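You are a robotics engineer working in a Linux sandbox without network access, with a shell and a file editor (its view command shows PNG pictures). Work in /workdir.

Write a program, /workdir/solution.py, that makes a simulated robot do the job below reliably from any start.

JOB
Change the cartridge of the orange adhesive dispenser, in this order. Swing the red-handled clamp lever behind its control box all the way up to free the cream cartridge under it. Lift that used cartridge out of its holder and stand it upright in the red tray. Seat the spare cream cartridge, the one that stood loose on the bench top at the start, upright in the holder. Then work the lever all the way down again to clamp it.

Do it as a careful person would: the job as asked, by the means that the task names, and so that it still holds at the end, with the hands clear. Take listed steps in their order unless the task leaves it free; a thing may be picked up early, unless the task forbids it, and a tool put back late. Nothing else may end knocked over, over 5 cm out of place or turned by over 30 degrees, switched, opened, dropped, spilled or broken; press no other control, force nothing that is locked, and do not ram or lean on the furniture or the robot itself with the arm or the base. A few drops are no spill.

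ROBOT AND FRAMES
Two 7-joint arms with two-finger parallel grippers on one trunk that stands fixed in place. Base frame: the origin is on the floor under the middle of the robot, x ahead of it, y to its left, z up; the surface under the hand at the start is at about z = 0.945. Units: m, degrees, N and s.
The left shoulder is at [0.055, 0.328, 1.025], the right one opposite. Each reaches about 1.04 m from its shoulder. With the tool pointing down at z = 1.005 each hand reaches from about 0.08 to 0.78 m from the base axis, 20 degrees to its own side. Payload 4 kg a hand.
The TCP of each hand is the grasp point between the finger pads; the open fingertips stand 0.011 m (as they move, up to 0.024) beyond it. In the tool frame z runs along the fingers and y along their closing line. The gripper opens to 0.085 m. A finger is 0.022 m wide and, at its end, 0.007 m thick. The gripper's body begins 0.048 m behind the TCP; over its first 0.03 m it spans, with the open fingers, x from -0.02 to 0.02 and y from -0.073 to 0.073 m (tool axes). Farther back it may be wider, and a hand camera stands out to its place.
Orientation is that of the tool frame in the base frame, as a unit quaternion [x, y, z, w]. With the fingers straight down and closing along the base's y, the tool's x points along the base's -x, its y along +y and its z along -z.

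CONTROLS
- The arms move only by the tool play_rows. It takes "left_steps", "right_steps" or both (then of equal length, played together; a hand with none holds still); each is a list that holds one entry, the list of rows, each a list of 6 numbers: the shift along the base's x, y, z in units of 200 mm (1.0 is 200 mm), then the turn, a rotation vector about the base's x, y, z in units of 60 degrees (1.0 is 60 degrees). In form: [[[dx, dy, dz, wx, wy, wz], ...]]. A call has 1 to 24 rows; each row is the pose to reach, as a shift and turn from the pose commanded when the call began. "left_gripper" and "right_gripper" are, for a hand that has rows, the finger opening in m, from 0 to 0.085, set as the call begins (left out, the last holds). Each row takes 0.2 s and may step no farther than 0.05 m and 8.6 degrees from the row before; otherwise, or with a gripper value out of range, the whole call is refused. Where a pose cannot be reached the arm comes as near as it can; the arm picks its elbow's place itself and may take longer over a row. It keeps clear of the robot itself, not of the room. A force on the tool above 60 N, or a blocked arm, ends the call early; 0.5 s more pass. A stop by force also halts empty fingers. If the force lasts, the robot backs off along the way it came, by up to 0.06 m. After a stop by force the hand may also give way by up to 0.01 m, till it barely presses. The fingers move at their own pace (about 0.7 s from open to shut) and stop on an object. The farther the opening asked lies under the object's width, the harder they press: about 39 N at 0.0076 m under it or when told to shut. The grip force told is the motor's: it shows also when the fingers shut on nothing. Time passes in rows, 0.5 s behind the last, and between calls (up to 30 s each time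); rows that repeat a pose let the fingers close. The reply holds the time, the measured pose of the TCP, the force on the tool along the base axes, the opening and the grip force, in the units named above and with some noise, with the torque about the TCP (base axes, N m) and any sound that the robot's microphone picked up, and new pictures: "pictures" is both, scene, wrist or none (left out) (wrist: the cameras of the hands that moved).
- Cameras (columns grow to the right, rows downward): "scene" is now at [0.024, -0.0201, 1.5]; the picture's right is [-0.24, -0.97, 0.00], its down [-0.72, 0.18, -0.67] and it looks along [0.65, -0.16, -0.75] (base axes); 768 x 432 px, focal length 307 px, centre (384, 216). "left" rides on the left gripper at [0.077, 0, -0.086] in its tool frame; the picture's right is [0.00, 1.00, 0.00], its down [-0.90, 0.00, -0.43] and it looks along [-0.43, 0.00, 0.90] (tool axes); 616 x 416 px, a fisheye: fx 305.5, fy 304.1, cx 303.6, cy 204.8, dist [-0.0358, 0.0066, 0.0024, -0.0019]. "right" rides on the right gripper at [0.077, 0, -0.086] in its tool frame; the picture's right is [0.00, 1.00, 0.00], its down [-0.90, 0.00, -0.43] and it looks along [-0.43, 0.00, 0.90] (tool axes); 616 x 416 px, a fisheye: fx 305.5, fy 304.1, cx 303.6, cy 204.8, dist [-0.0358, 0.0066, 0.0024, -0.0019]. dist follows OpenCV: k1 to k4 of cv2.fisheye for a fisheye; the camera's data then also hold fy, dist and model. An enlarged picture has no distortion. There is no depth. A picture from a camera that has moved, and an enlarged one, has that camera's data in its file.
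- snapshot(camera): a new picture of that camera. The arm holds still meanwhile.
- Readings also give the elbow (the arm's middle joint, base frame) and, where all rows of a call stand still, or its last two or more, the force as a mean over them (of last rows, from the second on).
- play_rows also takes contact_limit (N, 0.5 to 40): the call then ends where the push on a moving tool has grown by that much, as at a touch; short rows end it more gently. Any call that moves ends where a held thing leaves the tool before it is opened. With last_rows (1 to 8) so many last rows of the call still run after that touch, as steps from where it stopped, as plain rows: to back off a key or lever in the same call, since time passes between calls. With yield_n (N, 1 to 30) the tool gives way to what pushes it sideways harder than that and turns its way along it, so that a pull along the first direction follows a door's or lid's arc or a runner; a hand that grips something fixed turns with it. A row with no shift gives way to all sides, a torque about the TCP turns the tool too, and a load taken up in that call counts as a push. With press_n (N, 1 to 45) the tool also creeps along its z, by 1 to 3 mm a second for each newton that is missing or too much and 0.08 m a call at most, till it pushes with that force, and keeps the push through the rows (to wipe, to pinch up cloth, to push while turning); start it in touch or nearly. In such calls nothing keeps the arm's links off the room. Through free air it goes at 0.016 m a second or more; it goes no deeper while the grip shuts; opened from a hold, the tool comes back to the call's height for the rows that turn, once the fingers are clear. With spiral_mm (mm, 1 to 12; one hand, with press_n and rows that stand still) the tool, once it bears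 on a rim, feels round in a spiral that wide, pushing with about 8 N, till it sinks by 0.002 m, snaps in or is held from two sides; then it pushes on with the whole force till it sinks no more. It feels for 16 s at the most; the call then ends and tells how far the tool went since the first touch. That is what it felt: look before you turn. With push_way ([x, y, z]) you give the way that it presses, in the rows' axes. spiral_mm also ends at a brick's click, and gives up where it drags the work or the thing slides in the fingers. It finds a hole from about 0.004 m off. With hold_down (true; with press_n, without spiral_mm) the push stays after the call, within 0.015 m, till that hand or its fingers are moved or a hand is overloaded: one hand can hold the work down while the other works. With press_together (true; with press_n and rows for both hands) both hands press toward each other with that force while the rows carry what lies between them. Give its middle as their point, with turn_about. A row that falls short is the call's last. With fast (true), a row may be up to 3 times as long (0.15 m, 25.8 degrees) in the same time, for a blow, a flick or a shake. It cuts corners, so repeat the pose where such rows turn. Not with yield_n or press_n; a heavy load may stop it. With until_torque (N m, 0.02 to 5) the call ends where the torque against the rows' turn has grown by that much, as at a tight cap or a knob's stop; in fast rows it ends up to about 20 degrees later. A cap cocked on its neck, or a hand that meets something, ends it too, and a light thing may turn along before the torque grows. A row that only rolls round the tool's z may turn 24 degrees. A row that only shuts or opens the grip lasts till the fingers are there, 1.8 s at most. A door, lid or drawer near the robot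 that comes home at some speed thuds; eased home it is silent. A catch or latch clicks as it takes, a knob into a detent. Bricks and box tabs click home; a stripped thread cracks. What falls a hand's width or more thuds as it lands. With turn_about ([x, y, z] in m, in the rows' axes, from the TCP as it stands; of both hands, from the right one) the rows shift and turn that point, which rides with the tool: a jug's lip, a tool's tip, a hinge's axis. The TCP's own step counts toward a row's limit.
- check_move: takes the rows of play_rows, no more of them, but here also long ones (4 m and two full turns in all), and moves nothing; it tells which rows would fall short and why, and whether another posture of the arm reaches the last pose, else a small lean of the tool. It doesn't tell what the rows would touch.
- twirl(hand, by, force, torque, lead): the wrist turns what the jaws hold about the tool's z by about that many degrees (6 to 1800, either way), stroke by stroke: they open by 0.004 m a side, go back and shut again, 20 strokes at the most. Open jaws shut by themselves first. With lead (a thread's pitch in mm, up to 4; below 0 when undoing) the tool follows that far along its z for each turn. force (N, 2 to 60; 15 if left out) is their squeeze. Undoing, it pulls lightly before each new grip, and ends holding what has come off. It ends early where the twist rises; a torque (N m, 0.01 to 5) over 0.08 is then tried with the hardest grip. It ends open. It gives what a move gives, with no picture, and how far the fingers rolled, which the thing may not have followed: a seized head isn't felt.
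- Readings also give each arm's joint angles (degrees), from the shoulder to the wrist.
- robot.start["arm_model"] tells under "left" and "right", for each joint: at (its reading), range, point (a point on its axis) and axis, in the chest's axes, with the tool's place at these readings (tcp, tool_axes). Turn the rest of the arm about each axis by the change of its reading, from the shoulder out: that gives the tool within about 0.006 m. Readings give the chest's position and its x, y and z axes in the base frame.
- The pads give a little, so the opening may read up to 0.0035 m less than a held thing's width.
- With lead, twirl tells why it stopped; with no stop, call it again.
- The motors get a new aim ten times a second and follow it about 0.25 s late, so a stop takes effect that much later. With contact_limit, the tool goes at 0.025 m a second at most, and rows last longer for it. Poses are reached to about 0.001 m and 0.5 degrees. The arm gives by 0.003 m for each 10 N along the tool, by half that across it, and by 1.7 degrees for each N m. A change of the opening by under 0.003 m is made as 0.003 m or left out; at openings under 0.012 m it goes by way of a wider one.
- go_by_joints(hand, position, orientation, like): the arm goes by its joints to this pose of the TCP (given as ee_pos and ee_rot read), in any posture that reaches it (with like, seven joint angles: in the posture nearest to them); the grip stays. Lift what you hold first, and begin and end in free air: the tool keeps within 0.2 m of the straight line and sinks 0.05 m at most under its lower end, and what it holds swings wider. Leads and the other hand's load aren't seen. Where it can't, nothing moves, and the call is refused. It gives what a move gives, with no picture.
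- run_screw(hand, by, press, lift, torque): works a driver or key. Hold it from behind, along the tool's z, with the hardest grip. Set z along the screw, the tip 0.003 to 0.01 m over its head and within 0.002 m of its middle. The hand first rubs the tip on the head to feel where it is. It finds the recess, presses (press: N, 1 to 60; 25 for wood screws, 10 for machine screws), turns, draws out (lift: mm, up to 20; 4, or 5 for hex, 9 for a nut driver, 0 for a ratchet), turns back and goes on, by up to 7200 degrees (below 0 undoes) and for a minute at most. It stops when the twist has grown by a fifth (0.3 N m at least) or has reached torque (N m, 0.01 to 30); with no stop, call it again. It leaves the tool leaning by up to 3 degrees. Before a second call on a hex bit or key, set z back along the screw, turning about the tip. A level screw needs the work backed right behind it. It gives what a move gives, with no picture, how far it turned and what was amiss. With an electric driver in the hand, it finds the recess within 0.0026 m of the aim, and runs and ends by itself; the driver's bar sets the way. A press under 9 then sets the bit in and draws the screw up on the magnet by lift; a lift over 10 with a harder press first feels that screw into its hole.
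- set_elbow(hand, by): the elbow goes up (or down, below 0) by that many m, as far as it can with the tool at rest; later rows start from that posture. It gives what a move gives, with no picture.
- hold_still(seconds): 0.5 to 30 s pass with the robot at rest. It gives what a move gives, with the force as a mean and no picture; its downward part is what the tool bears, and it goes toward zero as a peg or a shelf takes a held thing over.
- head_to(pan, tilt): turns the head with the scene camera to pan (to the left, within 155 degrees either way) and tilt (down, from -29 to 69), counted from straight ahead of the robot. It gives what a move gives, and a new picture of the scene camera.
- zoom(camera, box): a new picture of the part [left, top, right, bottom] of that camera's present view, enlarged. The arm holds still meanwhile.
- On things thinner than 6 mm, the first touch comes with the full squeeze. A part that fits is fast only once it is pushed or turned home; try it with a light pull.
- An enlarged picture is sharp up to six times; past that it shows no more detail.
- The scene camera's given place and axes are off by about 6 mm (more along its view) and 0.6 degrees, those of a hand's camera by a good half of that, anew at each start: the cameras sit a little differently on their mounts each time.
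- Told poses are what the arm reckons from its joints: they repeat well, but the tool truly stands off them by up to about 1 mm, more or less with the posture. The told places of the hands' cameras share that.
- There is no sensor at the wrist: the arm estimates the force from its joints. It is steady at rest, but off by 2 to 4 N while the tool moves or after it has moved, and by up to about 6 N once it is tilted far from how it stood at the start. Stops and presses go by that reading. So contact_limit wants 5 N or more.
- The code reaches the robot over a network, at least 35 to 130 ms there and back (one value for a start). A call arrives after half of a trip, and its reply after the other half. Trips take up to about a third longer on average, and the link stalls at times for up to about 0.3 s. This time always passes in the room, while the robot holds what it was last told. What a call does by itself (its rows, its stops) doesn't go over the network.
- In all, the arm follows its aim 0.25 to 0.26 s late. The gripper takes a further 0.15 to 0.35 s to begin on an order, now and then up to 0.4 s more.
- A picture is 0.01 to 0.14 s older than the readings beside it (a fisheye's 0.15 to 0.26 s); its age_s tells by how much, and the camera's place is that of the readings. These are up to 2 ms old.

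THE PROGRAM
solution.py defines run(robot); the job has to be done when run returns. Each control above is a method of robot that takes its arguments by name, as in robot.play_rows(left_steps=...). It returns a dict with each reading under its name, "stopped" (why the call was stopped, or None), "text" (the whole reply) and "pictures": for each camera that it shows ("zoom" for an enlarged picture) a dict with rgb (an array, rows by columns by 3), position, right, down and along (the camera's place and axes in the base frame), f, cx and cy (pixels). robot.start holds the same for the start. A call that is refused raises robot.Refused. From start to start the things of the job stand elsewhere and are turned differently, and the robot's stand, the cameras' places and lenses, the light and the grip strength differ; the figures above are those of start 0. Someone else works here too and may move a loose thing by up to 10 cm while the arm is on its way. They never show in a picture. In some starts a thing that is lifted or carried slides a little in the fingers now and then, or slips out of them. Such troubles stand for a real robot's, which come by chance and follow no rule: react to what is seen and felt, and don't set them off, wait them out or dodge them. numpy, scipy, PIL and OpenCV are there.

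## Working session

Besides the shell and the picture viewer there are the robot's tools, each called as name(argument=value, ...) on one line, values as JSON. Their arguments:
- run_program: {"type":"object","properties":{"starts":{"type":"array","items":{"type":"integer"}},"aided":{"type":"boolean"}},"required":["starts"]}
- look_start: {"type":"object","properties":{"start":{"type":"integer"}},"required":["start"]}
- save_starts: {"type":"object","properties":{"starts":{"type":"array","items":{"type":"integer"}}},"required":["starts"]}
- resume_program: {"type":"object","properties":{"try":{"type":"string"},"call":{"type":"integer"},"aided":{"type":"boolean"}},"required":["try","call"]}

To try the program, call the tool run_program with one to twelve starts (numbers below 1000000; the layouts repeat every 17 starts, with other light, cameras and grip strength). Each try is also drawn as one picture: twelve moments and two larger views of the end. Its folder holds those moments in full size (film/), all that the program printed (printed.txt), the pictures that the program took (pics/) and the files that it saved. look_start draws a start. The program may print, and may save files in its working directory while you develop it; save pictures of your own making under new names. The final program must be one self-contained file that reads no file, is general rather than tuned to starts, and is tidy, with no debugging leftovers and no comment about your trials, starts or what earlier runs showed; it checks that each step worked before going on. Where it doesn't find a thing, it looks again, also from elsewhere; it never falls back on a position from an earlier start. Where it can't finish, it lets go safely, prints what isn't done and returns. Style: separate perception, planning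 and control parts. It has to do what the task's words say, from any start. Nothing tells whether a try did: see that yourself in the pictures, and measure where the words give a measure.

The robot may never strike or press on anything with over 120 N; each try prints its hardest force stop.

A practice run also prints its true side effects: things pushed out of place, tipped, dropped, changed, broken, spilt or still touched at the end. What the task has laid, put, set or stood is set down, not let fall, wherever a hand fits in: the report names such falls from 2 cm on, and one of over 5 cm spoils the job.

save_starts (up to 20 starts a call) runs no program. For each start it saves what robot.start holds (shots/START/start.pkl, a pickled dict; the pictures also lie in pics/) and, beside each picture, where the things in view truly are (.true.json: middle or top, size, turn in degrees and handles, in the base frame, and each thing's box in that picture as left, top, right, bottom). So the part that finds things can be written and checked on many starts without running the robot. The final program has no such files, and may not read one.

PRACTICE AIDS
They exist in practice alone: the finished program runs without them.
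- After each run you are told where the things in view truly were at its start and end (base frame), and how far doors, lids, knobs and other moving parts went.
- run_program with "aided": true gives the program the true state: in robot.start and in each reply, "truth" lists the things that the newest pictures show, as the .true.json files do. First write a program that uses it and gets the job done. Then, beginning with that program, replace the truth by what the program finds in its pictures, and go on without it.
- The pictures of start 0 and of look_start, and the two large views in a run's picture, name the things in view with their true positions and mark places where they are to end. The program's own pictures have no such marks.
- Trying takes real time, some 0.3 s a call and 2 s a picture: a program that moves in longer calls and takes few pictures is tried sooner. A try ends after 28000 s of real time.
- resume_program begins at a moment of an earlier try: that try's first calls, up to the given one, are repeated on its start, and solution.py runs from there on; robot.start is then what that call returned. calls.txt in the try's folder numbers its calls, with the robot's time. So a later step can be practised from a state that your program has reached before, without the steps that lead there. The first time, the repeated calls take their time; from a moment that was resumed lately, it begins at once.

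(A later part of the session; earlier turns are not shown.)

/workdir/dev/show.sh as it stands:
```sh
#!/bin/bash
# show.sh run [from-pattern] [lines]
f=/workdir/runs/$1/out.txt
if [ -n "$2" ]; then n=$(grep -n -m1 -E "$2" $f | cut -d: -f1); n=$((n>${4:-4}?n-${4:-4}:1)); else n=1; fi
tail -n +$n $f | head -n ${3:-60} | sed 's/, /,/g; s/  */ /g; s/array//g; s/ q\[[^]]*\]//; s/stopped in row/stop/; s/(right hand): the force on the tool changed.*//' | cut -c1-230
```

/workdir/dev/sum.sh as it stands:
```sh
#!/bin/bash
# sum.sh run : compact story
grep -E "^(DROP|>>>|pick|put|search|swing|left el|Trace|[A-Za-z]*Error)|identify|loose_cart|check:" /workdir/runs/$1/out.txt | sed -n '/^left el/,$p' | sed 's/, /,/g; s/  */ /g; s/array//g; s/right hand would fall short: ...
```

run_program(starts=[34,35,36,37,46], aided=true)

```text
start 34: the program ran to its end; ended at 110 s after 69 calls; force stops 0; side effects: glue in use was dropped, not set down; adhesive cartridge was let fall 13 cm into its place; picture: runs/010_start34/film.png
truly, at the start (base frame, m): adhesive coupling lever middle [0.644, -0.133, 1.05], turned to 100.1 degrees (shut 0.0, open 103.0); adhesive cartridge middle [0.66, -0.12, 0.953], turned -90.0 degrees; hold tray top [0.264, 0.093, 0.864], turned -167.0 degrees; adhesive cartridge middle [0.363, -0.163, 0.932], turned 44.0 degrees; adhesive holder top [0.66, -0.12, 0.88], turned -90.0 degrees; curing plate heat dial middle [0.309, -0.38, 0.902], turned to -0.0 degrees (shut 0.0, open 180.0); adhesive dispenser dose button middle [0.42, -0.175, 0.915], slid to -0.0 (shut 0.0, open 0.005); adhesive dispenser power switch middle [0.419, -0.095, 0.908], turned to 90.0 degrees (shut 0.0, open 90.0); pleating machine crank middle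 [0.53, 0.615, 1.026], turned to 0.0 degrees (shut 0.0, open 360.0); parts tray middle [0.264, 0.093, 0.88], turned -167.0 degrees; adhesive turntable middle [0.56, 0.07, 0.929], turned to 0.0 degrees (shut 0.0, open 360.0); pleating roller middle [0.53, 0.63, 0.938], turned to 0.0 degrees (shut 0.0, open 360.0); pleating roller carriage middle [0.53, 0.63, 0.938], slid to -0.0 (shut 0.0, open 0.012); filter end cap middle [0.29, -0.649, 0.867], turned 90.0 degrees; pleat pack middle [0.491, -0.691, 0.915], turned 90.0 degrees
truly, at the end (base frame, m): adhesive coupling lever middle [0.747, -0.133, 1.146], turned to -0.0 degrees (shut 0.0, open 103.0); adhesive cartridge middle [0.662, -0.12, 0.952], turned -87.0 degrees; hold tray top [0.264, 0.093, 0.864], turned -167.0 degrees; adhesive cartridge middle [0.363, -0.163, 0.932], turned 44.0 degrees; adhesive holder top [0.66, -0.12, 0.88], turned -90.0 degrees; adhesive dispenser dose button middle [0.42, -0.175, 0.915], slid to -0.0 (shut 0.0, open 0.005); adhesive dispenser power switch middle [0.419, -0.095, 0.908], turned to 90.0 degrees (shut 0.0, open 90.0); curing plate heat dial middle [0.309, -0.38, 0.902], turned to -0.0 degrees (shut 0.0, open 180.0); pleating machine crank middle [0.53, 0.615, 1.026], turned to 0.0 degrees (shut 0.0, open 360.0)
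truly, parts that move: adhesive coupling lever turns from 0 (shut) to 103 (open) degrees: 100.1 at the start, -0 to 100.1 on the way, -0 at the end; curing plate heat dial turns from 0 (shut) to 180 (open) degrees: -0 at the start, -0 to -0 on the way, -0 at the end; adhesive dispenser dose button slides from 0 (shut) to 5 (open) mm: -0 at the start, -0 to -0 on the way, -0 at the end; adhesive dispenser power switch turns from 0 (shut) to 90 (open) degrees: 90 at the start, 90 to 90 on the way, 90 at the end; pleating machine crank turns from 0 (shut) to 360 (open) degrees: 0 at the start, 0 to 0 on the way, 0 at the end; adhesive turntable turns from 0 (shut) to 360 (open) degrees: 0 at the start, 0 to 0 on the way, 0 at the end; pleating roller turns from 0 (shut) to 360 (open) degrees: 0 at the start, 0 to 0 on the way, 0 at the end; pleating roller carriage slides from 0 (shut) to 12 (open) mm: -0 at the start, -0 to -0 on the way, -0 at the end
Setback: the cartridge slipped out of the fingers.
Stopped: the arm fell short of its aim.
Not done: stand the used cartridge in the tray; seat the spare cartridge; clamp it.

start 35: the program ran to its end; ended at 91 s after 69 calls; force stops 0; side effects: glue in use tipped; glue in use was dropped, not set down; picture: runs/010_start35/film.png
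truly, at the start (base frame, m): adhesive coupling lever middle [0.644, -0.083, 1.05], turned to 100.1 degrees (shut 0.0, open 103.0); adhesive cartridge middle [0.66, -0.07, 0.953], turned -90.0 degrees; hold tray top [0.376, 0.28, 0.864], turned 160.0 degrees; adhesive cartridge middle [0.215, -0.108, 0.932], turned 39.0 degrees; adhesive holder top [0.66, -0.07, 0.88], turned -90.0 degrees; curing plate heat dial middle [0.309, -0.33, 0.902], turned to -0.0 degrees (shut 0.0, open 180.0); parts tray middle [0.376, 0.28, 0.88], turned 160.0 degrees; adhesive dispenser dose button middle [0.42, -0.125, 0.915], slid to -0.0 (shut 0.0, open 0.005); adhesive turntable middle [0.56, 0.12, 0.929], turned to 0.0 degrees (shut 0.0, open 360.0); adhesive dispenser power switch middle [0.419, -0.045, 0.908], turned to 90.0 degrees (shut 0.0, open 90.0); pleating machine crank middle [0.53, 0.665, 1.026], turned to 0.0 degrees (shut 0.0, open 360.0); pleat pack middle [0.491, -0.641, 0.915], turned 90.0 degrees; pleating roller carriage middle [0.53, 0.68, 0.938], slid to -0.0 (shut 0.0, open 0.012); pleating roller middle [0.53, 0.68, 0.938], turned to 0.0 degrees (shut 0.0, open 360.0); filter end cap middle [0.238, -0.64, 0.867], turned 90.0 degrees
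truly, at the end (base frame, m): adhesive coupling lever middle [0.747, -0.083, 1.146], turned to -0.0 degrees (shut 0.0, open 103.0); adhesive cartridge middle [0.572, -0.202, 0.888], turned 98.0 degrees; hold tray top [0.376, 0.28, 0.864], turned 160.0 degrees; adhesive cartridge middle [0.215, -0.108, 0.932], turned 39.0 degrees; adhesive holder top [0.66, -0.07, 0.88], turned -90.0 degrees; adhesive dispenser dose button middle [0.42, -0.125, 0.915], slid to -0.0 (shut 0.0, open 0.005); curing plate heat dial middle [0.309, -0.33, 0.902], turned to -0.0 degrees (shut 0.0, open 180.0); adhesive dispenser power switch middle [0.419, -0.045, 0.908], turned to 90.0 degrees (shut 0.0, open 90.0); pleating machine crank middle [0.53, 0.665, 1.026], turned to 0.0 degrees (shut 0.0, open 360.0)
truly, parts that move: adhesive coupling lever turns from 0 (shut) to 103 (open) degrees: 100.1 at the start, -0 to 100.1 on the way, -0 at the end; curing plate heat dial turns from 0 (shut) to 180 (open) degrees: -0 at the start, -0 to -0 on the way, -0 at the end; adhesive dispenser dose button slides from 0 (shut) to 5 (open) mm: -0 at the start, -0 to -0 on the way, -0 at the end; adhesive turntable turns from 0 (shut) to 360 (open) degrees: 0 at the start, 0 to 0 on the way, 0 at the end; adhesive dispenser power switch turns from 0 (shut) to 90 (open) degrees: 90 at the start, 90 to 90 on the way, 90 at the end; pleating machine crank turns from 0 (shut) to 360 (open) degrees: 0 at the start, 0 to 0 on the way, 0 at the end; pleating roller carriage slides from 0 (shut) to 12 (open) mm: -0 at the start, -0 to -0 on the way, -0 at the end; pleating roller turns from 0 (shut) to 360 (open) degrees: 0 at the start, 0 to 0 on the way, 0 at the end
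Setback: the cartridge slipped out of the fingers.
Stopped: the arm fell short of its aim.
Not done: stand the used cartridge in the tray; seat the spare cartridge; clamp it.

start 36: the program ran to its end; ended at 147 s after 108 calls; force stops 0; side effects: glue in use tipped; glue in use was dropped, not set down; adhesive cartridge was let fall 26 cm into its place; picture: runs/010_start36/film.png
truly, at the start (base frame, m): adhesive coupling lever middle [0.694, -0.083, 1.05], turned to 100.1 degrees (shut 0.0, open 103.0); adhesive cartridge middle [0.71, -0.07, 0.953], turned -90.0 degrees; hold tray top [0.319, 0.179, 0.864], turned -154.0 degrees; adhesive cartridge middle [0.414, -0.148, 0.932], turned -112.0 degrees; adhesive holder top [0.71, -0.07, 0.88], turned -90.0 degrees; curing plate heat dial middle [0.359, -0.33, 0.902], turned to -0.0 degrees (shut 0.0, open 180.0); parts tray middle [0.319, 0.179, 0.88], turned -154.0 degrees; adhesive dispenser dose button middle [0.47, -0.125, 0.915], slid to -0.0 (shut 0.0, open 0.005); adhesive dispenser power switch middle [0.469, -0.045, 0.908], turned to 90.0 degrees (shut 0.0, open 90.0); adhesive turntable middle [0.61, 0.12, 0.929], turned to 0.0 degrees (shut 0.0, open 360.0); pleating machine crank middle [0.58, 0.665, 1.026], turned to 0.0 degrees (shut 0.0, open 360.0); pleat pack middle [0.541, -0.641, 0.915], turned 90.0 degrees; filter end cap middle [0.288, -0.64, 0.867], turned 90.0 degrees; pleating roller middle [0.58, 0.68, 0.938], turned to 0.0 degrees (shut 0.0, open 360.0); pleating roller carriage middle [0.58, 0.68, 0.938], slid to -0.0 (shut 0.0, open 0.012)
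truly, at the end (base frame, m): adhesive coupling lever middle [0.797, -0.083, 1.146], turned to -0.0 degrees (shut 0.0, open 103.0); adhesive cartridge middle [0.414, 0.272, 0.888], turned 125.0 degrees; hold tray top [0.314, 0.178, 0.864], turned -155.0 degrees; adhesive cartridge middle [0.414, -0.148, 0.932], turned -112.0 degrees; adhesive holder top [0.71, -0.07, 0.88], turned -90.0 degrees; curing plate heat dial middle [0.359, -0.33, 0.902], turned to -0.0 degrees (shut 0.0, open 180.0); adhesive dispenser dose button middle [0.47, -0.125, 0.915], slid to -0.0 (shut 0.0, open 0.005); adhesive dispenser power switch middle [0.469, -0.045, 0.908], turned to 90.0 degrees (shut 0.0, open 90.0); pleating machine crank middle [0.58, 0.665, 1.026], turned to 0.0 degrees (shut 0.0, open 360.0)
truly, parts that move: adhesive coupling lever turns from 0 (shut) to 103 (open) degrees: 100.1 at the start, -0 to 100.1 on the way, -0 at the end; curing plate heat dial turns from 0 (shut) to 180 (open) degrees: -0 at the start, -0 to -0 on the way, -0 at the end; adhesive dispenser dose button slides from 0 (shut) to 5 (open) mm: -0 at the start, -0 to -0 on the way, -0 at the end; adhesive dispenser power switch turns from 0 (shut) to 90 (open) degrees: 90 at the start, 90 to 90 on the way, 90 at the end; adhesive turntable turns from 0 (shut) to 360 (open) degrees: 0 at the start, 0 to 0 on the way, 0 at the end; pleating machine crank turns from 0 (shut) to 360 (open) degrees: 0 at the start, 0 to 0 on the way, 0 at the end; pleating roller turns from 0 (shut) to 360 (open) degrees: 0 at the start, 0 to 0 on the way, 0 at the end; pleating roller carriage slides from 0 (shut) to 12 (open) mm: -0 at the start, -0 to -0 on the way, -0 at the end
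Setback: the cartridge slipped out of the fingers.
Setback: the hand finds no clear way.
Setback: the hand finds no clear way.
Setback: the hand finds no clear way.
Setback: the hand finds no clear way.
Setback: the hand finds no clear way.
Setback: the hand finds no clear way.
Setback: the hand finds no clear way.
Setback: the hand finds no clear way.
Setback: the hand finds no clear way.
Setback: the hand finds no clear way.
Setback: the hand finds no clear way.
Setback: the hand finds no clear way.
Setback: the hand finds no clear way.
Setback: the hand finds no clear way.
Setback: the hand finds no clear way.
Setback: the hand finds no clear way.
Setback: the hand finds no clear way.
Setback: the hand finds no clear way.
Setback: the hand finds no clear way.
Setback: the hand finds no clear way.
Setback: the hand finds no clear way.
Stopped: there were too many setbacks.
Not done: stand the used cartridge in the tray; seat the spare cartridge; clamp it.

start 37: the program ran to its end; ended at 267 s after 197 calls; force stops 0; side effects: none; picture: runs/010_start37/film.png
truly, at the start (base frame, m): adhesive coupling lever middle [0.644, -0.083, 1.05], turned to 100.1 degrees (shut 0.0, open 103.0); adhesive cartridge middle [0.66, -0.07, 0.953], turned -90.0 degrees; hold tray top [0.262, 0.067, 0.864], turned -134.0 degrees; adhesive cartridge middle [0.343, -0.167, 0.932], turned 173.0 degrees; adhesive holder top [0.66, -0.07, 0.88], turned -90.0 degrees; curing plate heat dial middle [0.309, -0.33, 0.902], turned to -0.0 degrees (shut 0.0, open 180.0); adhesive dispenser dose button middle [0.42, -0.125, 0.915], slid to -0.0 (shut 0.0, open 0.005); adhesive turntable middle [0.56, 0.12, 0.929], turned to 0.0 degrees (shut 0.0, open 360.0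); adhesive dispenser power switch middle [0.419, -0.045, 0.908], turned to 90.0 degrees (shut 0.0, open 90.0); pleating machine crank middle [0.53, 0.665, 1.026], turned to 0.0 degrees (shut 0.0, open 360.0); filter end cap middle [0.29, -0.604, 0.867], turned 90.0 degrees; parts tray middle [0.262, 0.067, 0.88], turned -134.0 degrees; pleat pack middle [0.491, -0.641, 0.915], turned 90.0 degrees; pleating roller carriage middle [0.53, 0.68, 0.938], slid to -0.0 (shut 0.0, open 0.012); pleating roller middle [0.53, 0.68, 0.938], turned to 0.0 degrees (shut 0.0, open 360.0)
truly, at the end (base frame, m): adhesive coupling lever middle [0.644, -0.083, 1.05], turned to 100.1 degrees (shut 0.0, open 103.0); adhesive cartridge middle [0.263, 0.066, 0.936], turned -73.0 degrees; hold tray top [0.262, 0.067, 0.864], turned -134.0 degrees; adhesive cartridge middle [0.66, -0.07, 0.952], turned 180.0 degrees; adhesive holder top [0.66, -0.07, 0.88], turned -90.0 degrees; adhesive dispenser dose button middle [0.42, -0.125, 0.915], slid to -0.0 (shut 0.0, open 0.005); curing plate heat dial middle [0.309, -0.33, 0.902], turned to -0.0 degrees (shut 0.0, open 180.0); adhesive dispenser power switch middle [0.419, -0.045, 0.908], turned to 90.0 degrees (shut 0.0, open 90.0); pleating machine crank middle [0.53, 0.665, 1.026], turned to 0.0 degrees (shut 0.0, open 360.0)
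truly, parts that move: adhesive coupling lever turns from 0 (shut) to 103 (open) degrees: 100.1 at the start, -0 to 100.1 on the way, 100.1 at the end; curing plate heat dial turns from 0 (shut) to 180 (open) degrees: -0 at the start, -0 to -0 on the way, -0 at the end; adhesive dispenser dose button slides from 0 (shut) to 5 (open) mm: -0 at the start, -0 to -0 on the way, -0 at the end; adhesive turntable turns from 0 (shut) to 360 (open) degrees: 0 at the start, 0 to 0 on the way, 0 at the end; adhesive dispenser power switch turns from 0 (shut) to 90 (open) degrees: 90 at the start, 90 to 90 on the way, 90 at the end; pleating machine crank turns from 0 (shut) to 360 (open) degrees: 0 at the start, 0 to 0 on the way, 0 at the end; pleating roller carriage slides from 0 (shut) to 12 (open) mm: -0 at the start, -0 to -0 on the way, -0 at the end; pleating roller turns from 0 (shut) to 360 (open) degrees: 0 at the start, 0 to 0 on the way, 0 at the end
Setback: the cartridge slipped out of the fingers.
Setback: the cartridge slipped out of the fingers.
The cartridge is changed and clamped.

start 46: the program ran to its end; ended at 382 s after 442 calls; force stops 0; side effects: glue spare was dropped, not set down; glue in use was dropped, not set down; picture: runs/010_start46/film.png
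truly, at the start (base frame, m): adhesive coupling lever middle [0.644, -0.083, 1.05], turned to 100.1 degrees (shut 0.0, open 103.0); adhesive cartridge middle [0.66, -0.07, 0.953], turned -90.0 degrees; hold tray top [0.254, 0.292, 0.864], turned -87.0 degrees; adhesive cartridge middle [0.252, -0.114, 0.932], turned 14.0 degrees; adhesive holder top [0.66, -0.07, 0.88], turned -90.0 degrees; curing plate heat dial middle [0.309, -0.33, 0.902], turned to -0.0 degrees (shut 0.0, open 180.0); parts tray middle [0.254, 0.292, 0.88], turned -87.0 degrees; adhesive dispenser dose button middle [0.42, -0.125, 0.915], slid to -0.0 (shut 0.0, open 0.005); adhesive turntable middle [0.56, 0.12, 0.929], turned to 0.0 degrees (shut 0.0, open 360.0); adhesive dispenser power switch middle [0.419, -0.045, 0.908], turned to 90.0 degrees (shut 0.0, open 90.0); pleating machine crank middle [0.53, 0.665, 1.026], turned to 0.0 degrees (shut 0.0, open 360.0); pleat pack middle [0.491, -0.641, 0.915], turned 90.0 degrees; filter end cap middle [0.255, -0.64, 0.867], turned 90.0 degrees; pleating roller carriage middle [0.53, 0.68, 0.938], slid to -0.0 (shut 0.0, open 0.012); pleating roller middle [0.53, 0.68, 0.938], turned to 0.0 degrees (shut 0.0, open 360.0)
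truly, at the end (base frame, m): adhesive coupling lever middle [0.747, -0.083, 1.146], turned to -0.0 degrees (shut 0.0, open 103.0); adhesive cartridge middle [0.254, 0.292, 0.936], turned -137.0 degrees; hold tray top [0.254, 0.292, 0.864], turned -87.0 degrees; adhesive cartridge middle [0.653, -0.017, 0.948], turned -169.0 degrees; adhesive holder top [0.66, -0.07, 0.88], turned -90.0 degrees; adhesive dispenser dose button middle [0.42, -0.125, 0.915], slid to -0.0 (shut 0.0, open 0.005); curing plate heat dial middle [0.309, -0.33, 0.902], turned to -0.0 degrees (shut 0.0, open 180.0); adhesive dispenser power switch middle [0.419, -0.045, 0.908], turned to 90.0 degrees (shut 0.0, open 90.0); pleating machine crank middle [0.53, 0.665, 1.026], turned to 0.0 degrees (shut 0.0, open 360.0)
truly, parts that move: adhesive coupling lever turns from 0 (shut) to 103 (open) degrees: 100.1 at the start, -0 to 100.1 on the way, -0 at the end; curing plate heat dial turns from 0 (shut) to 180 (open) degrees: -0 at the start, -0 to -0 on the way, -0 at the end; adhesive dispenser dose button slides from 0 (shut) to 5 (open) mm: -0 at the start, -0 to -0 on the way, -0 at the end; adhesive turntable turns from 0 (shut) to 360 (open) degrees: 0 at the start, 0 to 0 on the way, 0 at the end; adhesive dispenser power switch turns from 0 (shut) to 90 (open) degrees: 90 at the start, 90 to 90 on the way, 90 at the end; pleating machine crank turns from 0 (shut) to 360 (open) degrees: 0 at the start, 0 to 0 on the way, 0 at the end; pleating roller carriage slides from 0 (shut) to 12 (open) mm: -0 at the start, -0 to -0 on the way, -0 at the end; pleating roller turns from 0 (shut) to 360 (open) degrees: 0 at the start, 0 to 0 on the way, 0 at the end
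Setback: the cartridge slipped out of the fingers.
Setback: things keep moving.
Setback: the cartridge slipped out of the fingers.
Stopped: row 1 steps farther than a row can; nothing moved.
Not done: stand the used cartridge in the tray; seat the spare cartridge; clamp it.
```

```bash
cd /workdir/dev; ./show.sh 010_start34 "^DROP used" 30 2 | cut -c1-200;  ./show.sh 010_start35 "^DROP used" 30 2| cut -c1-200; grep "left elbow" ../runs/010*/out.txt
```

```text
put used
 play t99.5 n2 p[0.6582,-0.1192,1.1166] F[0.5,-0.3,-6.0] w0.0559/20.5 
DROP used [ 0.658 -0.119 1.117]
 play t101.5 n3 {'right_gripper': 0.066} p[0.6566,-0.1216,1.2157] F[0.8,0.8,0.5] w0.0667/0.0 
 play t104.0 n2 {'right_gripper': 0.0} p[0.6566,-0.1219,1.2173] F[1.3,0.5,0.5] w0.0/16.8 
>>> Setback: the cartridge slipped out of the fingers.
free_hand
let_go
 play t106.0 n2 {'right_gripper': 0.08} p[0.6566,-0.122,1.2174] F[1.2,0.5,0.3] w0.0807/0.0 
 play t107.2 n3 p[0.6416,-0.1215,1.2553] F[-0.5,-0.3,-1.3] w0.0807/0.0 
>>> Stopped: the arm fell short of its aim.
withdraw
free_hand
 play t110.4 n9 p[0.3596,-0.2209,1.2094] F[0.2,1.0,-0.6] w0.0807/0.0 
>>> Not done: stand the used cartridge in the tray; seat the spare cartridge; clamp it.
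put used
 play t82.0 n3 p[0.6359,-0.0834,1.1482] F[0.1,0.9,-4.9] w0.0559/38.3 
DROP used [ 0.636 -0.083 1.148]
 play t83.2 n3 {'right_gripper': 0.066} p[0.6105,-0.0944,1.2486] F[0.6,0.7,-0.4] w0.0665/0.0 
 play t84.9 n2 {'right_gripper': 0.0} p[0.6109,-0.0953,1.2474] F[1.1,1.2,-0.5] w0.0/31.3 
>>> Setback: the cartridge slipped out of the fingers.
free_hand
let_go
 play t87.4 n2 {'right_gripper': 0.08} p[0.6109,-0.0953,1.2474] F[1.3,1.0,-0.6] w0.0804/0.1 
 play t88.5 n3 p[0.599,-0.0956,1.279] F[1.1,0.4,-1.0] w0.0804/0.0 
>>> Stopped: the arm fell short of its aim.
withdraw
free_hand
 play t91.1 n8 p[0.3602,-0.2198,1.2096] F[0.1,0.8,-0.3] w0.0804/0.1 
>>> Not done: stand the used cartridge in the tray; seat the spare cartridge; clamp it.
../runs/010_start34/out.txt:left elbow [0.067, 0.2729, 1.442]
../runs/010_start35/out.txt:left elbow [0.07, 0.271, 1.4411]
../runs/010_start36/out.txt:left elbow [0.07, 0.272, 1.442]
../runs/010_start37/out.txt:left elbow [0.073, 0.2701, 1.441]
../runs/010_start46/out.txt:left elbow [0.07, 0.2719, 1.4411]
```

```bash
cd /workdir/dev; ./sum.sh 010_start36 | head -14;  ./sum.sh 010_start37; ./sum.sh 010_start46 | head -50
```

```text
left elbow [0.07,0.272,1.442]
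swing_lever 100
pick used
put used
DROP used [0.532 0.012 1.188]
>>> Setback: the cartridge slipped out of the fingers.
search
 loose_cartridges [(([ 0.414,-0.149, 0.931]),0),(([0.413,0.27 ,0.888]),89),(([ 0.417,-0.151, 0.926]),1)] 1.3s 
 identify True 0.0s {'used': ([0.4127,0.2704,0.8877],89,-144),'spare': ([0.4141,-0.1487,0.9315],0,-23)}
pick used
>>> Setback: the hand finds no clear way.
pick used
>>> Setback: the hand finds no clear way.
pick used
left elbow [0.073,0.2701,1.441]
swing_lever 100
pick used
put used
DROP used [ 0.659 -0.071 1.052]
>>> Setback: the cartridge slipped out of the fingers.
search
 loose_cartridges [(([ 0.343,-0.168, 0.933]),0),(([ 0.661,-0.071, 0.953]),0)] 1.5s 
 identify True 0.0s {'used': ([0.661,-0.0714,0.9535],0,2),'spare': ([0.3431,-0.1679,0.9333],0,-7)}
pick used
put used
pick spare
put spare
DROP spare [ 0.406 -0.149 1.187]
>>> Setback: the cartridge slipped out of the fingers.
search
 loose_cartridges [(([ 0.435,-0.124, 1.104]),0),(([0.263,0.065,0.938]),0),(([0.263,0.065,0.939]),0)] 2.7s 
 identify True 0.0s {'used': ([0.2633,0.0648,0.9387],0,17),'spare': ([0.4349,-0.1244,1.1038],0,56)}
pick spare
put spare
swing_lever 0
>>> The cartridge is changed and clamped.
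left elbow [0.07,0.2719,1.4411]
swing_lever 100
pick used
put used
 check: row 7,8,9,10 (row 7: the arm would meet the other arm; short by 0.081 m and 0.0 degrees; another posture of the arm reaches the last pose)
 check: row 7,8,9,10 (row 7: the arm would meet the other arm; short by 0.066 m and 0.0 degrees; another posture of the arm reaches the last pose)
 check: row 7,8,9,10 (row 7: the arm would meet the other arm; short by 0.051 m and 0.0 degrees; another posture of the arm reaches the last pose)
 check: row 7,8,9,10 (row 7: the arm would meet the other arm; short by 0.063 m and 0.0 degrees; another posture of the arm reaches the last pose)
 check: row 7,8,9,10 (row 7: the arm would meet the other arm; short by 0.048 m and 0.0 degrees; another posture of the arm reaches the last pose)
 check: row 7,8,9,10 (row 7: the arm would meet the other arm; short by 0.032 m and 0.0 degrees; another posture of the arm reaches the last pose)
 check: row 6,7,8,9,10 (row 6: the arm would meet the other arm; short by 0.007 m and 0.0 degrees; no clear posture reaches the last pose from here; it does with the tool
 check: row 7,8,9,10 (row 7: the arm would meet the other arm; short by 0.091 m and 0.0 degrees; no clear posture reaches the last pose from here; it does with the tool t
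 check: row 7,8,9,10 (row 7: the arm would meet the other arm; short by 0.078 m and 0.0 degrees; no clear posture reaches the last pose from here; it does with the tool t
 check: row 6,7,8,9,10 (row 6: the arm would meet the other arm; short by 0.009 m and 0.0 degrees; no clear posture reaches the last pose from here; it does with the tool
 check: row 7,8,9,10 (row 7: the arm would meet the other arm; short by 0.097 m and 0.0 degrees; no clear posture reaches the last pose from here; it does with the tool t
 check: row 7,8,9,10 (row 7: the arm would meet the other arm; short by 0.085 m and 0.0 degrees; no clear posture reaches the last pose from here; it does with the tool t
 check: row 7,8,9,10 (row 7: the arm would meet the other arm; short by 0.035 m and 0.0 degrees; another posture of the arm reaches the last pose)
DROP used [ 0.511 -0.006 1.246]
>>> Setback: the cartridge slipped out of the fingers.
search
 loose_cartridges [(([0.29 ,0.103,0.889]),90),(([ 0.252,-0.114, 0.932]),0),(([ 0.252,-0.114, 0.931]),0),(([ 0.252,-0.114, 0.933]),0)] 1.3s 
 identify True 0.0s {'used': ([0.2903,0.1032,0.8885],90,-120),'spare': ([0.2515,-0.1141,0.9329],0,-167)}
pick used
put used
 check: row 2,3 (row 2: the arm would meet the other arm; short by 0.041 m and 0.0 degrees; another posture of the arm reaches the last pose)
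 check: row 2,3 (row 2: the arm would meet the other arm; short by 0.057 m and 0.0 degrees; another posture of the arm reaches the last pose)
 check: row 2 (row 2: the arm would meet the other arm; short by 0.059 m and 0.0 degrees; another posture of the arm reaches the last pose)
 check: row 2,3 (row 2: the arm would meet the other arm; short by 0.041 m and 0.0 degrees; another posture of the arm reaches the last pose)
 check: row 2,3 (row 2: the arm would meet the other arm; short by 0.057 m and 0.0 degrees; another posture of the arm reaches the last pose)
 check: row 2 (row 2: the arm would meet the other arm; short by 0.059 m and 0.0 degrees; another posture of the arm reaches the last pose)
 check: row 2,3 (row 2: the arm would meet the other arm; short by 0.041 m and 0.0 degrees; another posture of the arm reaches the last pose)
 check: row 2,3 (row 2: the arm would meet the other arm; short by 0.057 m and 0.0 degrees; another posture of the arm reaches the last pose)
 check: row 2 (row 2: the arm would meet the other arm; short by 0.059 m and 0.0 degrees; another posture of the arm reaches the last pose)
 check: row 2,3 (row 2: the arm would meet the other arm; short by 0.041 m and 0.0 degrees; another posture of the arm reaches the last pose)
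 check: row 2,3 (row 2: the arm would meet the other arm; short by 0.057 m and 0.0 degrees; another posture of the arm reaches the last pose)
 check: row 2 (row 2: the arm would meet the other arm; short by 0.059 m and 0.0 degrees; another posture of the arm reaches the last pose)
 check: row 2,3 (row 2: the arm would meet the other arm; short by 0.041 m and 0.0 degrees; another posture of the arm reaches the last pose)
 check: row 2,3 (row 2: the arm would meet the other arm; short by 0.057 m and 0.0 degrees; another posture of the arm reaches the last pose)
 check: row 2,3 (row 2: the arm would meet the other arm; short by 0.059 m and 0.0 degrees; another posture of the arm reaches the last pose)
 check: row 3,4,5,6 (row 3: joint 6 at its end (1 is at the shoulder); short by 0.008 m and 11.0 degrees; no clear posture reaches the last pose from here; it does with t
 check: row 4,5,6,7,8 (row 4: joint 6 at its end (1 is at the shoulder); short by 0.01 m and 19.0 degrees; no clear posture reaches the last pose from here; it does with 
 check: row 4,5,6,7,8 (row 4: joint 6 at its end (1 is at the shoulder); short by 0.013 m and 24.0 degrees; no clear posture reaches the last pose from here; it does with
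 check: row 4 (row 4: the arm would meet the other arm; short by 0.032 m and 20.0 degrees; no clear posture reaches the last pose from here; it does with the tool turned 
 check: row 5,6 (row 5: the arm would meet the other arm; short by 0.018 m and 19.0 degrees; no clear posture reaches the last pose from here; it does with the tool turne
 check: row 5,6 (row 5: the arm would meet the other arm; short by 0.017 m and 18.0 degrees; no clear posture reaches the last pose from here; it does with the tool turne
 check: row 3 (row 3: the arm would meet the other arm; short by 0.044 m and 19.0 degrees; no clear posture reaches the last pose from here; it does with the tool turned 
 check: row 4,5 (row 4: the arm would meet the other arm; short by 0.022 m and 16.0 degrees; no clear posture reaches the last pose from here; it does with the tool turne
 check: row 4,5 (row 4: the arm would meet the other arm; short by 0.019 m and 14.0 degrees; no clear posture reaches the last pose from here; it does with the tool turne
 check: row 2 (row 2: the arm would meet the other arm; short by 0.034 m and 12.0 degrees; no clear posture reaches the last pose from here; it does with the tool turned 
 check: row 3,4 (row 3: the arm would meet the other arm; short by 0.017 m and 11.0 degrees; no clear posture reaches the last pose from here; it does with the tool turne
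```

```bash
cd /workdir/dev; grep -v "check:" ../runs/010_start46/out.txt | sed -n '/^search/,$p' | sed -n '/^pick used/,$p' | grep -v "update_\|n2 {" | sed 's/, /,/g; s/  */ /g; s/array//g; s/ F\[[^]]*\]//; s/stopped in row/stop/; s/(right hand): the force on the tool changed.*//' | cut -c1-175 | head -90; grep -c "check:" ../runs/010_start3[46]/out.txt
```

```text
pick used
 play t117.1 n9 p[0.2293,0.1388,0.965] w0.0796/0.2 q[91,36,12,77,17,77,64] 
 look 14 [0.2292 0.1385 0.9655] a[-12. -22. -30.] | T [([0.291,0.103,0.888],90),([0.252,-0.114,0.932],0)]
 play t119.3 n1 p[0.229,0.1394,0.964] w0.0796/0.1 q[91,36,12,77,17,78,64] 
 play t122.8 n15 {'contact_limit': 10} p[0.2564,0.1236,0.8967] w0.0796/0.0 q[87,39,11,84,18,66,63] 
 look 15 [0.256 0.1237 0.897 ] a[-13. -21. -31.] | T [([0.291,0.103,0.888],90),([0.252,-0.114,0.932],0)]
 play t129.6 n9 {'contact_limit': 25} p[0.2566,0.1229,0.9378] w0.0559/43.4 q[88,36,12,82,17,72,65] 
 play t130.4 n1 p[0.2559,0.1239,0.9565] w0.0559/42.8 q[88,35,12,80,18,74,66] 
 look 16 [0.2557 0.1238 0.9567] a[-13. -22. -31.] | held [-0.0983 -0.0005 0.0553] tilt 90.2 | T [([0.29,0.103,0.948],90),([0.252,-0.114,0.932],0)]
put used
 play t141.0 n17 p[0.2906,0.1517,1.0321] w0.0559/43.7 q[-10,60,-93,127,-53,-24,109] 
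 look 17 [0.2909 0.1518 1.0318] a[ 65. -0. -90.] | held [-0.0831 0.0018 0.0763] tilt 11.9 | T [([0.291,0.161,0.991],0),([0.252,-0.114,0.932],0)]
 play t147.1 n18 p[0.2632,0.2755,1.0424] w0.0559/43.3 q[23,45,-49,80,-24,45,81] 
 look 18 [0.2632 0.2754 1.0424] a[ 45. 30. -58.] | held [-0.0985 0.0001 0.055 ] tilt 11.5 | T [([0.262,0.276,1.001],11),([0.252,-0.114,0.932],0)]
 play t156.3 n20 p[0.2666,0.1449,1.2028] w0.0559/43.5 q[49,34,-42,36,19,111,115] 
 play t157.5 n3 p[0.2681,0.1254,1.2047] w0.0559/42.9 q[52,34,-42,35,25,115,124] 
 look 19 [0.2681 0.1256 1.2046] a[ 0. -0. 21.] | held [-0.0983 0. 0.0557] tilt 65.4 | T [([0.299,0.138,1.18],65),([0.252,-0.114,0.932],0)]
 play t164.2 n20 p[0.262,0.2829,1.1721] w0.0559/44.0 q[23,47,-54,61,-28,66,82] 
 play t166.4 n4 p[0.2583,0.2838,1.0418] w0.0559/43.3 q[21,56,-54,74,-27,53,94] 
 look 20 [0.2585 0.2837 1.0419] a[ 47. 45. -47.] | held [-0.0986 0.0004 0.0551] tilt 0.1 | T [([0.253,0.29,1.002],0),([0.252,-0.114,0.932],0)]
 play t175.6 n20 p[0.2665,0.1456,1.2024] w0.0559/43.6 q[48,35,-44,35,18,111,116] 
 play t177.1 n3 p[0.2685,0.1252,1.2044] w0.0559/43.6 q[51,34,-42,35,25,115,124] 
 look 21 [0.2683 0.1252 1.2047] a[ 0. -0. 21.] | held [-0.0983 0.0003 0.0555] tilt 65.1 | T [([0.299,0.137,1.18],65),([0.252,-0.114,0.932],0)]
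 play t183.8 n20 p[0.2606,0.2828,1.1723] w0.0559/43.8 q[23,47,-54,61,-27,66,81] 
 play t185.3 n4 p[0.258,0.2842,1.0416] w0.0559/43.9 q[22,56,-53,74,-28,54,95] 
 look 22 [0.2588 0.2841 1.0418] a[ 47. 45. -47.] | held [-0.0985 0.0001 0.0551] tilt 0.2 | T [([0.253,0.29,1.002],0),([0.252,-0.114,0.932],0)]
 play t194.0 n20 p[0.2669,0.1449,1.2038] w0.0559/43.7 q[48,35,-43,35,18,111,116] 
 play t195.1 n3 p[0.2679,0.1259,1.2034] w0.0559/43.4 q[52,34,-41,35,24,116,124] 
 look 23 [0.2679 0.1258 1.204 ] a[ 0. -0. 21.] | held [-0.0981 0.0002 0.0555] tilt 65.2 | T [([0.299,0.138,1.179],65),([0.252,-0.114,0.932],0)]
 play t201.2 n20 p[0.2595,0.2835,1.1713] w0.0559/43.1 q[24,47,-54,62,-28,66,82] 
 play t203.3 n4 p[0.2581,0.2822,1.0418] w0.0559/43.2 q[21,56,-54,75,-27,53,94] 
 look 24 [0.2584 0.2822 1.0422] a[ 47. 45. -47.] | held [-0.0987 0.0008 0.0551] tilt 0.1 | T [([0.252,0.289,1.002],0),([0.252,-0.114,0.932],0)]
 play t211.8 n20 p[0.2671,0.1457,1.2045] w0.0559/43.8 q[48,35,-43,35,18,111,116] 
 play t213.0 n3 p[0.268,0.1256,1.2027] w0.0559/43.3 q[52,34,-42,36,25,115,124] 
 look 25 [0.268 0.1256 1.2029] a[ 0. 0. 21.] | held [-0.098 0.0004 0.0557] tilt 65.0 | T [([0.298,0.138,1.178],65),([0.252,-0.114,0.932],0)]
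 play t219.1 n20 p[0.2585,0.2826,1.1714] w0.0559/44.2 q[23,47,-54,62,-28,65,82] 
 play t220.6 n4 p[0.2603,0.2825,1.0407] w0.0559/44.0 q[21,56,-54,74,-27,53,94] 
 look 26 [0.2602 0.2824 1.0409] a[ 47. 45. -47.] | held [-0.0984 0.0007 0.0555] tilt 0.2 | T [([0.254,0.289,1.001],0),([0.252,-0.114,0.932],0)]
 play t229.3 n20 p[0.2668,0.1457,1.2041] w0.0559/43.6 q[48,35,-44,36,18,111,116] 
 play t230.5 n3 p[0.268,0.1258,1.2034] w0.0559/43.6 q[52,34,-42,36,25,115,124] 
 look 27 [0.2679 0.1256 1.2039] a[ 0. -0. 21.] | held [-0.0978 0.0001 0.0559] tilt 65.2 | T [([0.298,0.137,1.179],65),([0.252,-0.114,0.932],0)]
 play t236.5 n20 p[0.26,0.2824,1.1725] w0.0559/43.3 q[23,47,-54,61,-27,66,81] 
 play t238.0 n4 p[0.2606,0.2822,1.0398] w0.0559/43.5 q[21,56,-55,74,-26,53,94] 
 play t238.8 n1 p[0.2608,0.2826,1.0423] w0.0559/43.3 q[21,56,-55,74,-26,53,94] 
 look 28 [0.2608 0.2826 1.0421] a[ 47. 45. -47.] | held [-0.0986 0.0007 0.0555] tilt 0.2 | T [([0.254,0.289,1.002],0),([0.252,-0.114,0.932],0)]
 play t247.1 n20 p[0.2663,0.1455,1.2041] w0.0559/43.9 q[47,35,-44,36,18,111,116] 
 play t248.3 n3 p[0.2676,0.1257,1.2036] w0.0559/43.5 q[52,34,-42,35,25,116,124] 
 look 29 [0.268 0.1258 1.2035] a[-0. -0. 21.] | held [-0.098 0.0001 0.0554] tilt 65.1 | T [([0.299,0.137,1.179],65),([0.252,-0.114,0.932],0)]
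>>> Setback: things keep moving.
free_hand
 play t255.7 n20 p[0.2886,0.1495,1.0474] w0.0559/43.4 q[-11,37,-79,121,-69,-1,122] 
 play t257.0 n2 p[0.2898,0.1516,1.0319] w0.0559/43.6 q[-10,60,-93,127,-54,-24,109] 
 play t260.5 n20 {'contact_limit': 8} p[0.2903,0.1518,0.9728] w0.0559/43.6 q[-7,72,-90,130,-42,-33,108] stop 14 
let_go
 play t263.2 n3 p[0.2904,0.0838,1.0049] w0.0805/0.0 q[-21,64,-94,135,-49,-23,110] 
search
 play t268.1 n20 p[0.2281,0.0976,1.2703] w0.0805/0.0 q[-67,3,-129,78,-8,70,85] 
 play t272.8 n12 p[0.165,0.1121,1.2694] w0.0805/0.0 q[61,26,-57,42,41,117,107] 
 look 30 [0.1653 0.112 1.2694] a[ 5. -14. 21.] | T [([0.291,0.161,0.932],0),([0.252,-0.114,0.932],0)]
 play t276.4 n8 p[0.2387,-0.1184,1.2136] w0.0805/0.0 q[-8,-4,-51,78,-3,105,152] 
 look 31 [ 0.2387 -0.118 1.2136] a[-0. 0. 16.] | T [([0.291,0.161,0.932],0),([0.252,-0.114,0.932],0)]
 play t280.4 n7 p[0.1565,0.0822,1.2611] w0.0805/0.1 q[53,21,-62,52,38,114,104] 
 look 32 [0.1565 0.0822 1.2611] a[ 5. -14. 21.] | T [([0.291,0.161,0.932],0),([0.252,-0.114,0.932],0)]
 loose_cartridges [(([ 0.252,-0.115, 0.933]),0),(([0.29 ,0.16 ,0.934]),0),(([ 0.252,-0.115, 0.932]),0),(([0.29 ,0.16 ,0.933]),0)] 2.6s 
 identify True 0.0s {'used': ([0.2899,0.16,0.9332],0,-90),'spare': ([0.2514,-0.1146,0.9326],0,13)}
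pick used
 play t288.6 n8 p[0.2642,0.1596,1.0434] w0.0805/0.0 q[51,36,-51,74,47,86,78] 
 look 33 [0.2639 0.1597 1.0432] a[ 0. -20. 0.] | T [([0.291,0.161,0.932],0),([0.252,-0.114,0.932],0)]
 play t291.1 n1 p[0.265,0.161,1.0431] w0.0805/0.1 q[52,36,-51,73,47,87,78] 
 play t294.6 n15 {'contact_limit': 10} p[0.2894,0.1602,0.9725] w0.0805/0.0 q[48,40,-50,81,51,78,74] 
 look 34 [0.2893 0.1601 0.9727] a[ 0. -20. -0.] | T [([0.291,0.161,0.932],0),([0.252,-0.114,0.932],0)]
 play t301.4 n9 {'contact_limit': 25} p[0.2891,0.1609,1.0149] w0.0559/43.2 q[48,38,-50,76,48,83,78] 
 play t302.1 n1 p[0.2912,0.1602,1.0319] w0.0559/43.0 q[49,37,-50,73,48,85,80] 
 look 35 [0.291 0.1603 1.0319] a[ -0. -20. -0.] | held [ 0.0376 -0.0006 0.1063] tilt 0.5 | T [([0.292,0.16,0.992],0),([0.252,-0.114,0.932],0)]
put used
 play t307.9 n6 p[0.2889,0.1611,1.0325] w0.0559/43.2 q[37,34,-62,84,50,74,106] 
 look 36 [0.2892 0.161 1.0321] a[ 10. -17. 30.] | held [ 0.0377 -0.0009 0.106 ] tilt 0.3 | T [([0.291,0.161,0.992],0),([0.252,-0.114,0.932],0)]
 play t315.0 n15 p[0.2533,0.2908,1.0369] w0.0559/43.6 q[50,47,-63,62,56,78,129] 
 look 37 [0.2528 0.2904 1.0358] a[ 16. -12. 53.] | held [ 0.0378 -0.0004 0.1056] tilt 0.1 | T [([0.253,0.292,0.996],0),([0.252,-0.114,0.932],0)]
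 play t317.2 n2 p[0.2534,0.2916,1.0359] w0.0559/42.8 q[54,47,-59,59,56,81,120] 
 look 38 [0.2538 0.2914 1.0361] a[ 14. -14. 43.] | held [ 0.038 -0.0001 0.1059] tilt 0.2 | T [([0.254,0.293,0.996],0),([0.252,-0.114,0.932],0)]
 play t319.3 n1 p[0.2529,0.2913,1.036] w0.0559/43.4 q[54,47,-59,60,56,81,120] 
 play t322.8 n15 {'contact_limit': 8} p[0.2534,0.2914,0.9765] w0.0559/43.8 q[53,49,-57,67,58,73,115] stop 15 
 look 39 [0.2529 0.2899 0.9766] a[ 14. -15. 43.] | held [ 0.0379 -0.0002 0.1057] tilt 0.1 | T [([0.254,0.291,0.937],0),([0.252,-0.114,0.932],0)]
let_go
 play t326.5 n3 p[0.2338,0.2724,1.0471] w0.0805/0.0 q[54,44,-59,64,54,80,118] 
 look 40 [0.2341 0.2726 1.0466] a[ 14. -15. 43.] | T [([0.254,0.292,0.936],0),([0.252,-0.114,0.932],0)]
pick spare
 play t333.0 n15 p[0.2267,-0.1204,1.0427] w0.0805/0.1 q[9,-21,-40,122,-2,58,145] 
 look 41 [ 0.2268 -0.1202 1.0427] a[ 5. -19. 14.] | T [([0.254,0.292,0.936],0),([0.252,-0.114,0.932],0)]
../runs/010_start34/out.txt:0
../runs/010_start36/out.txt:0
```

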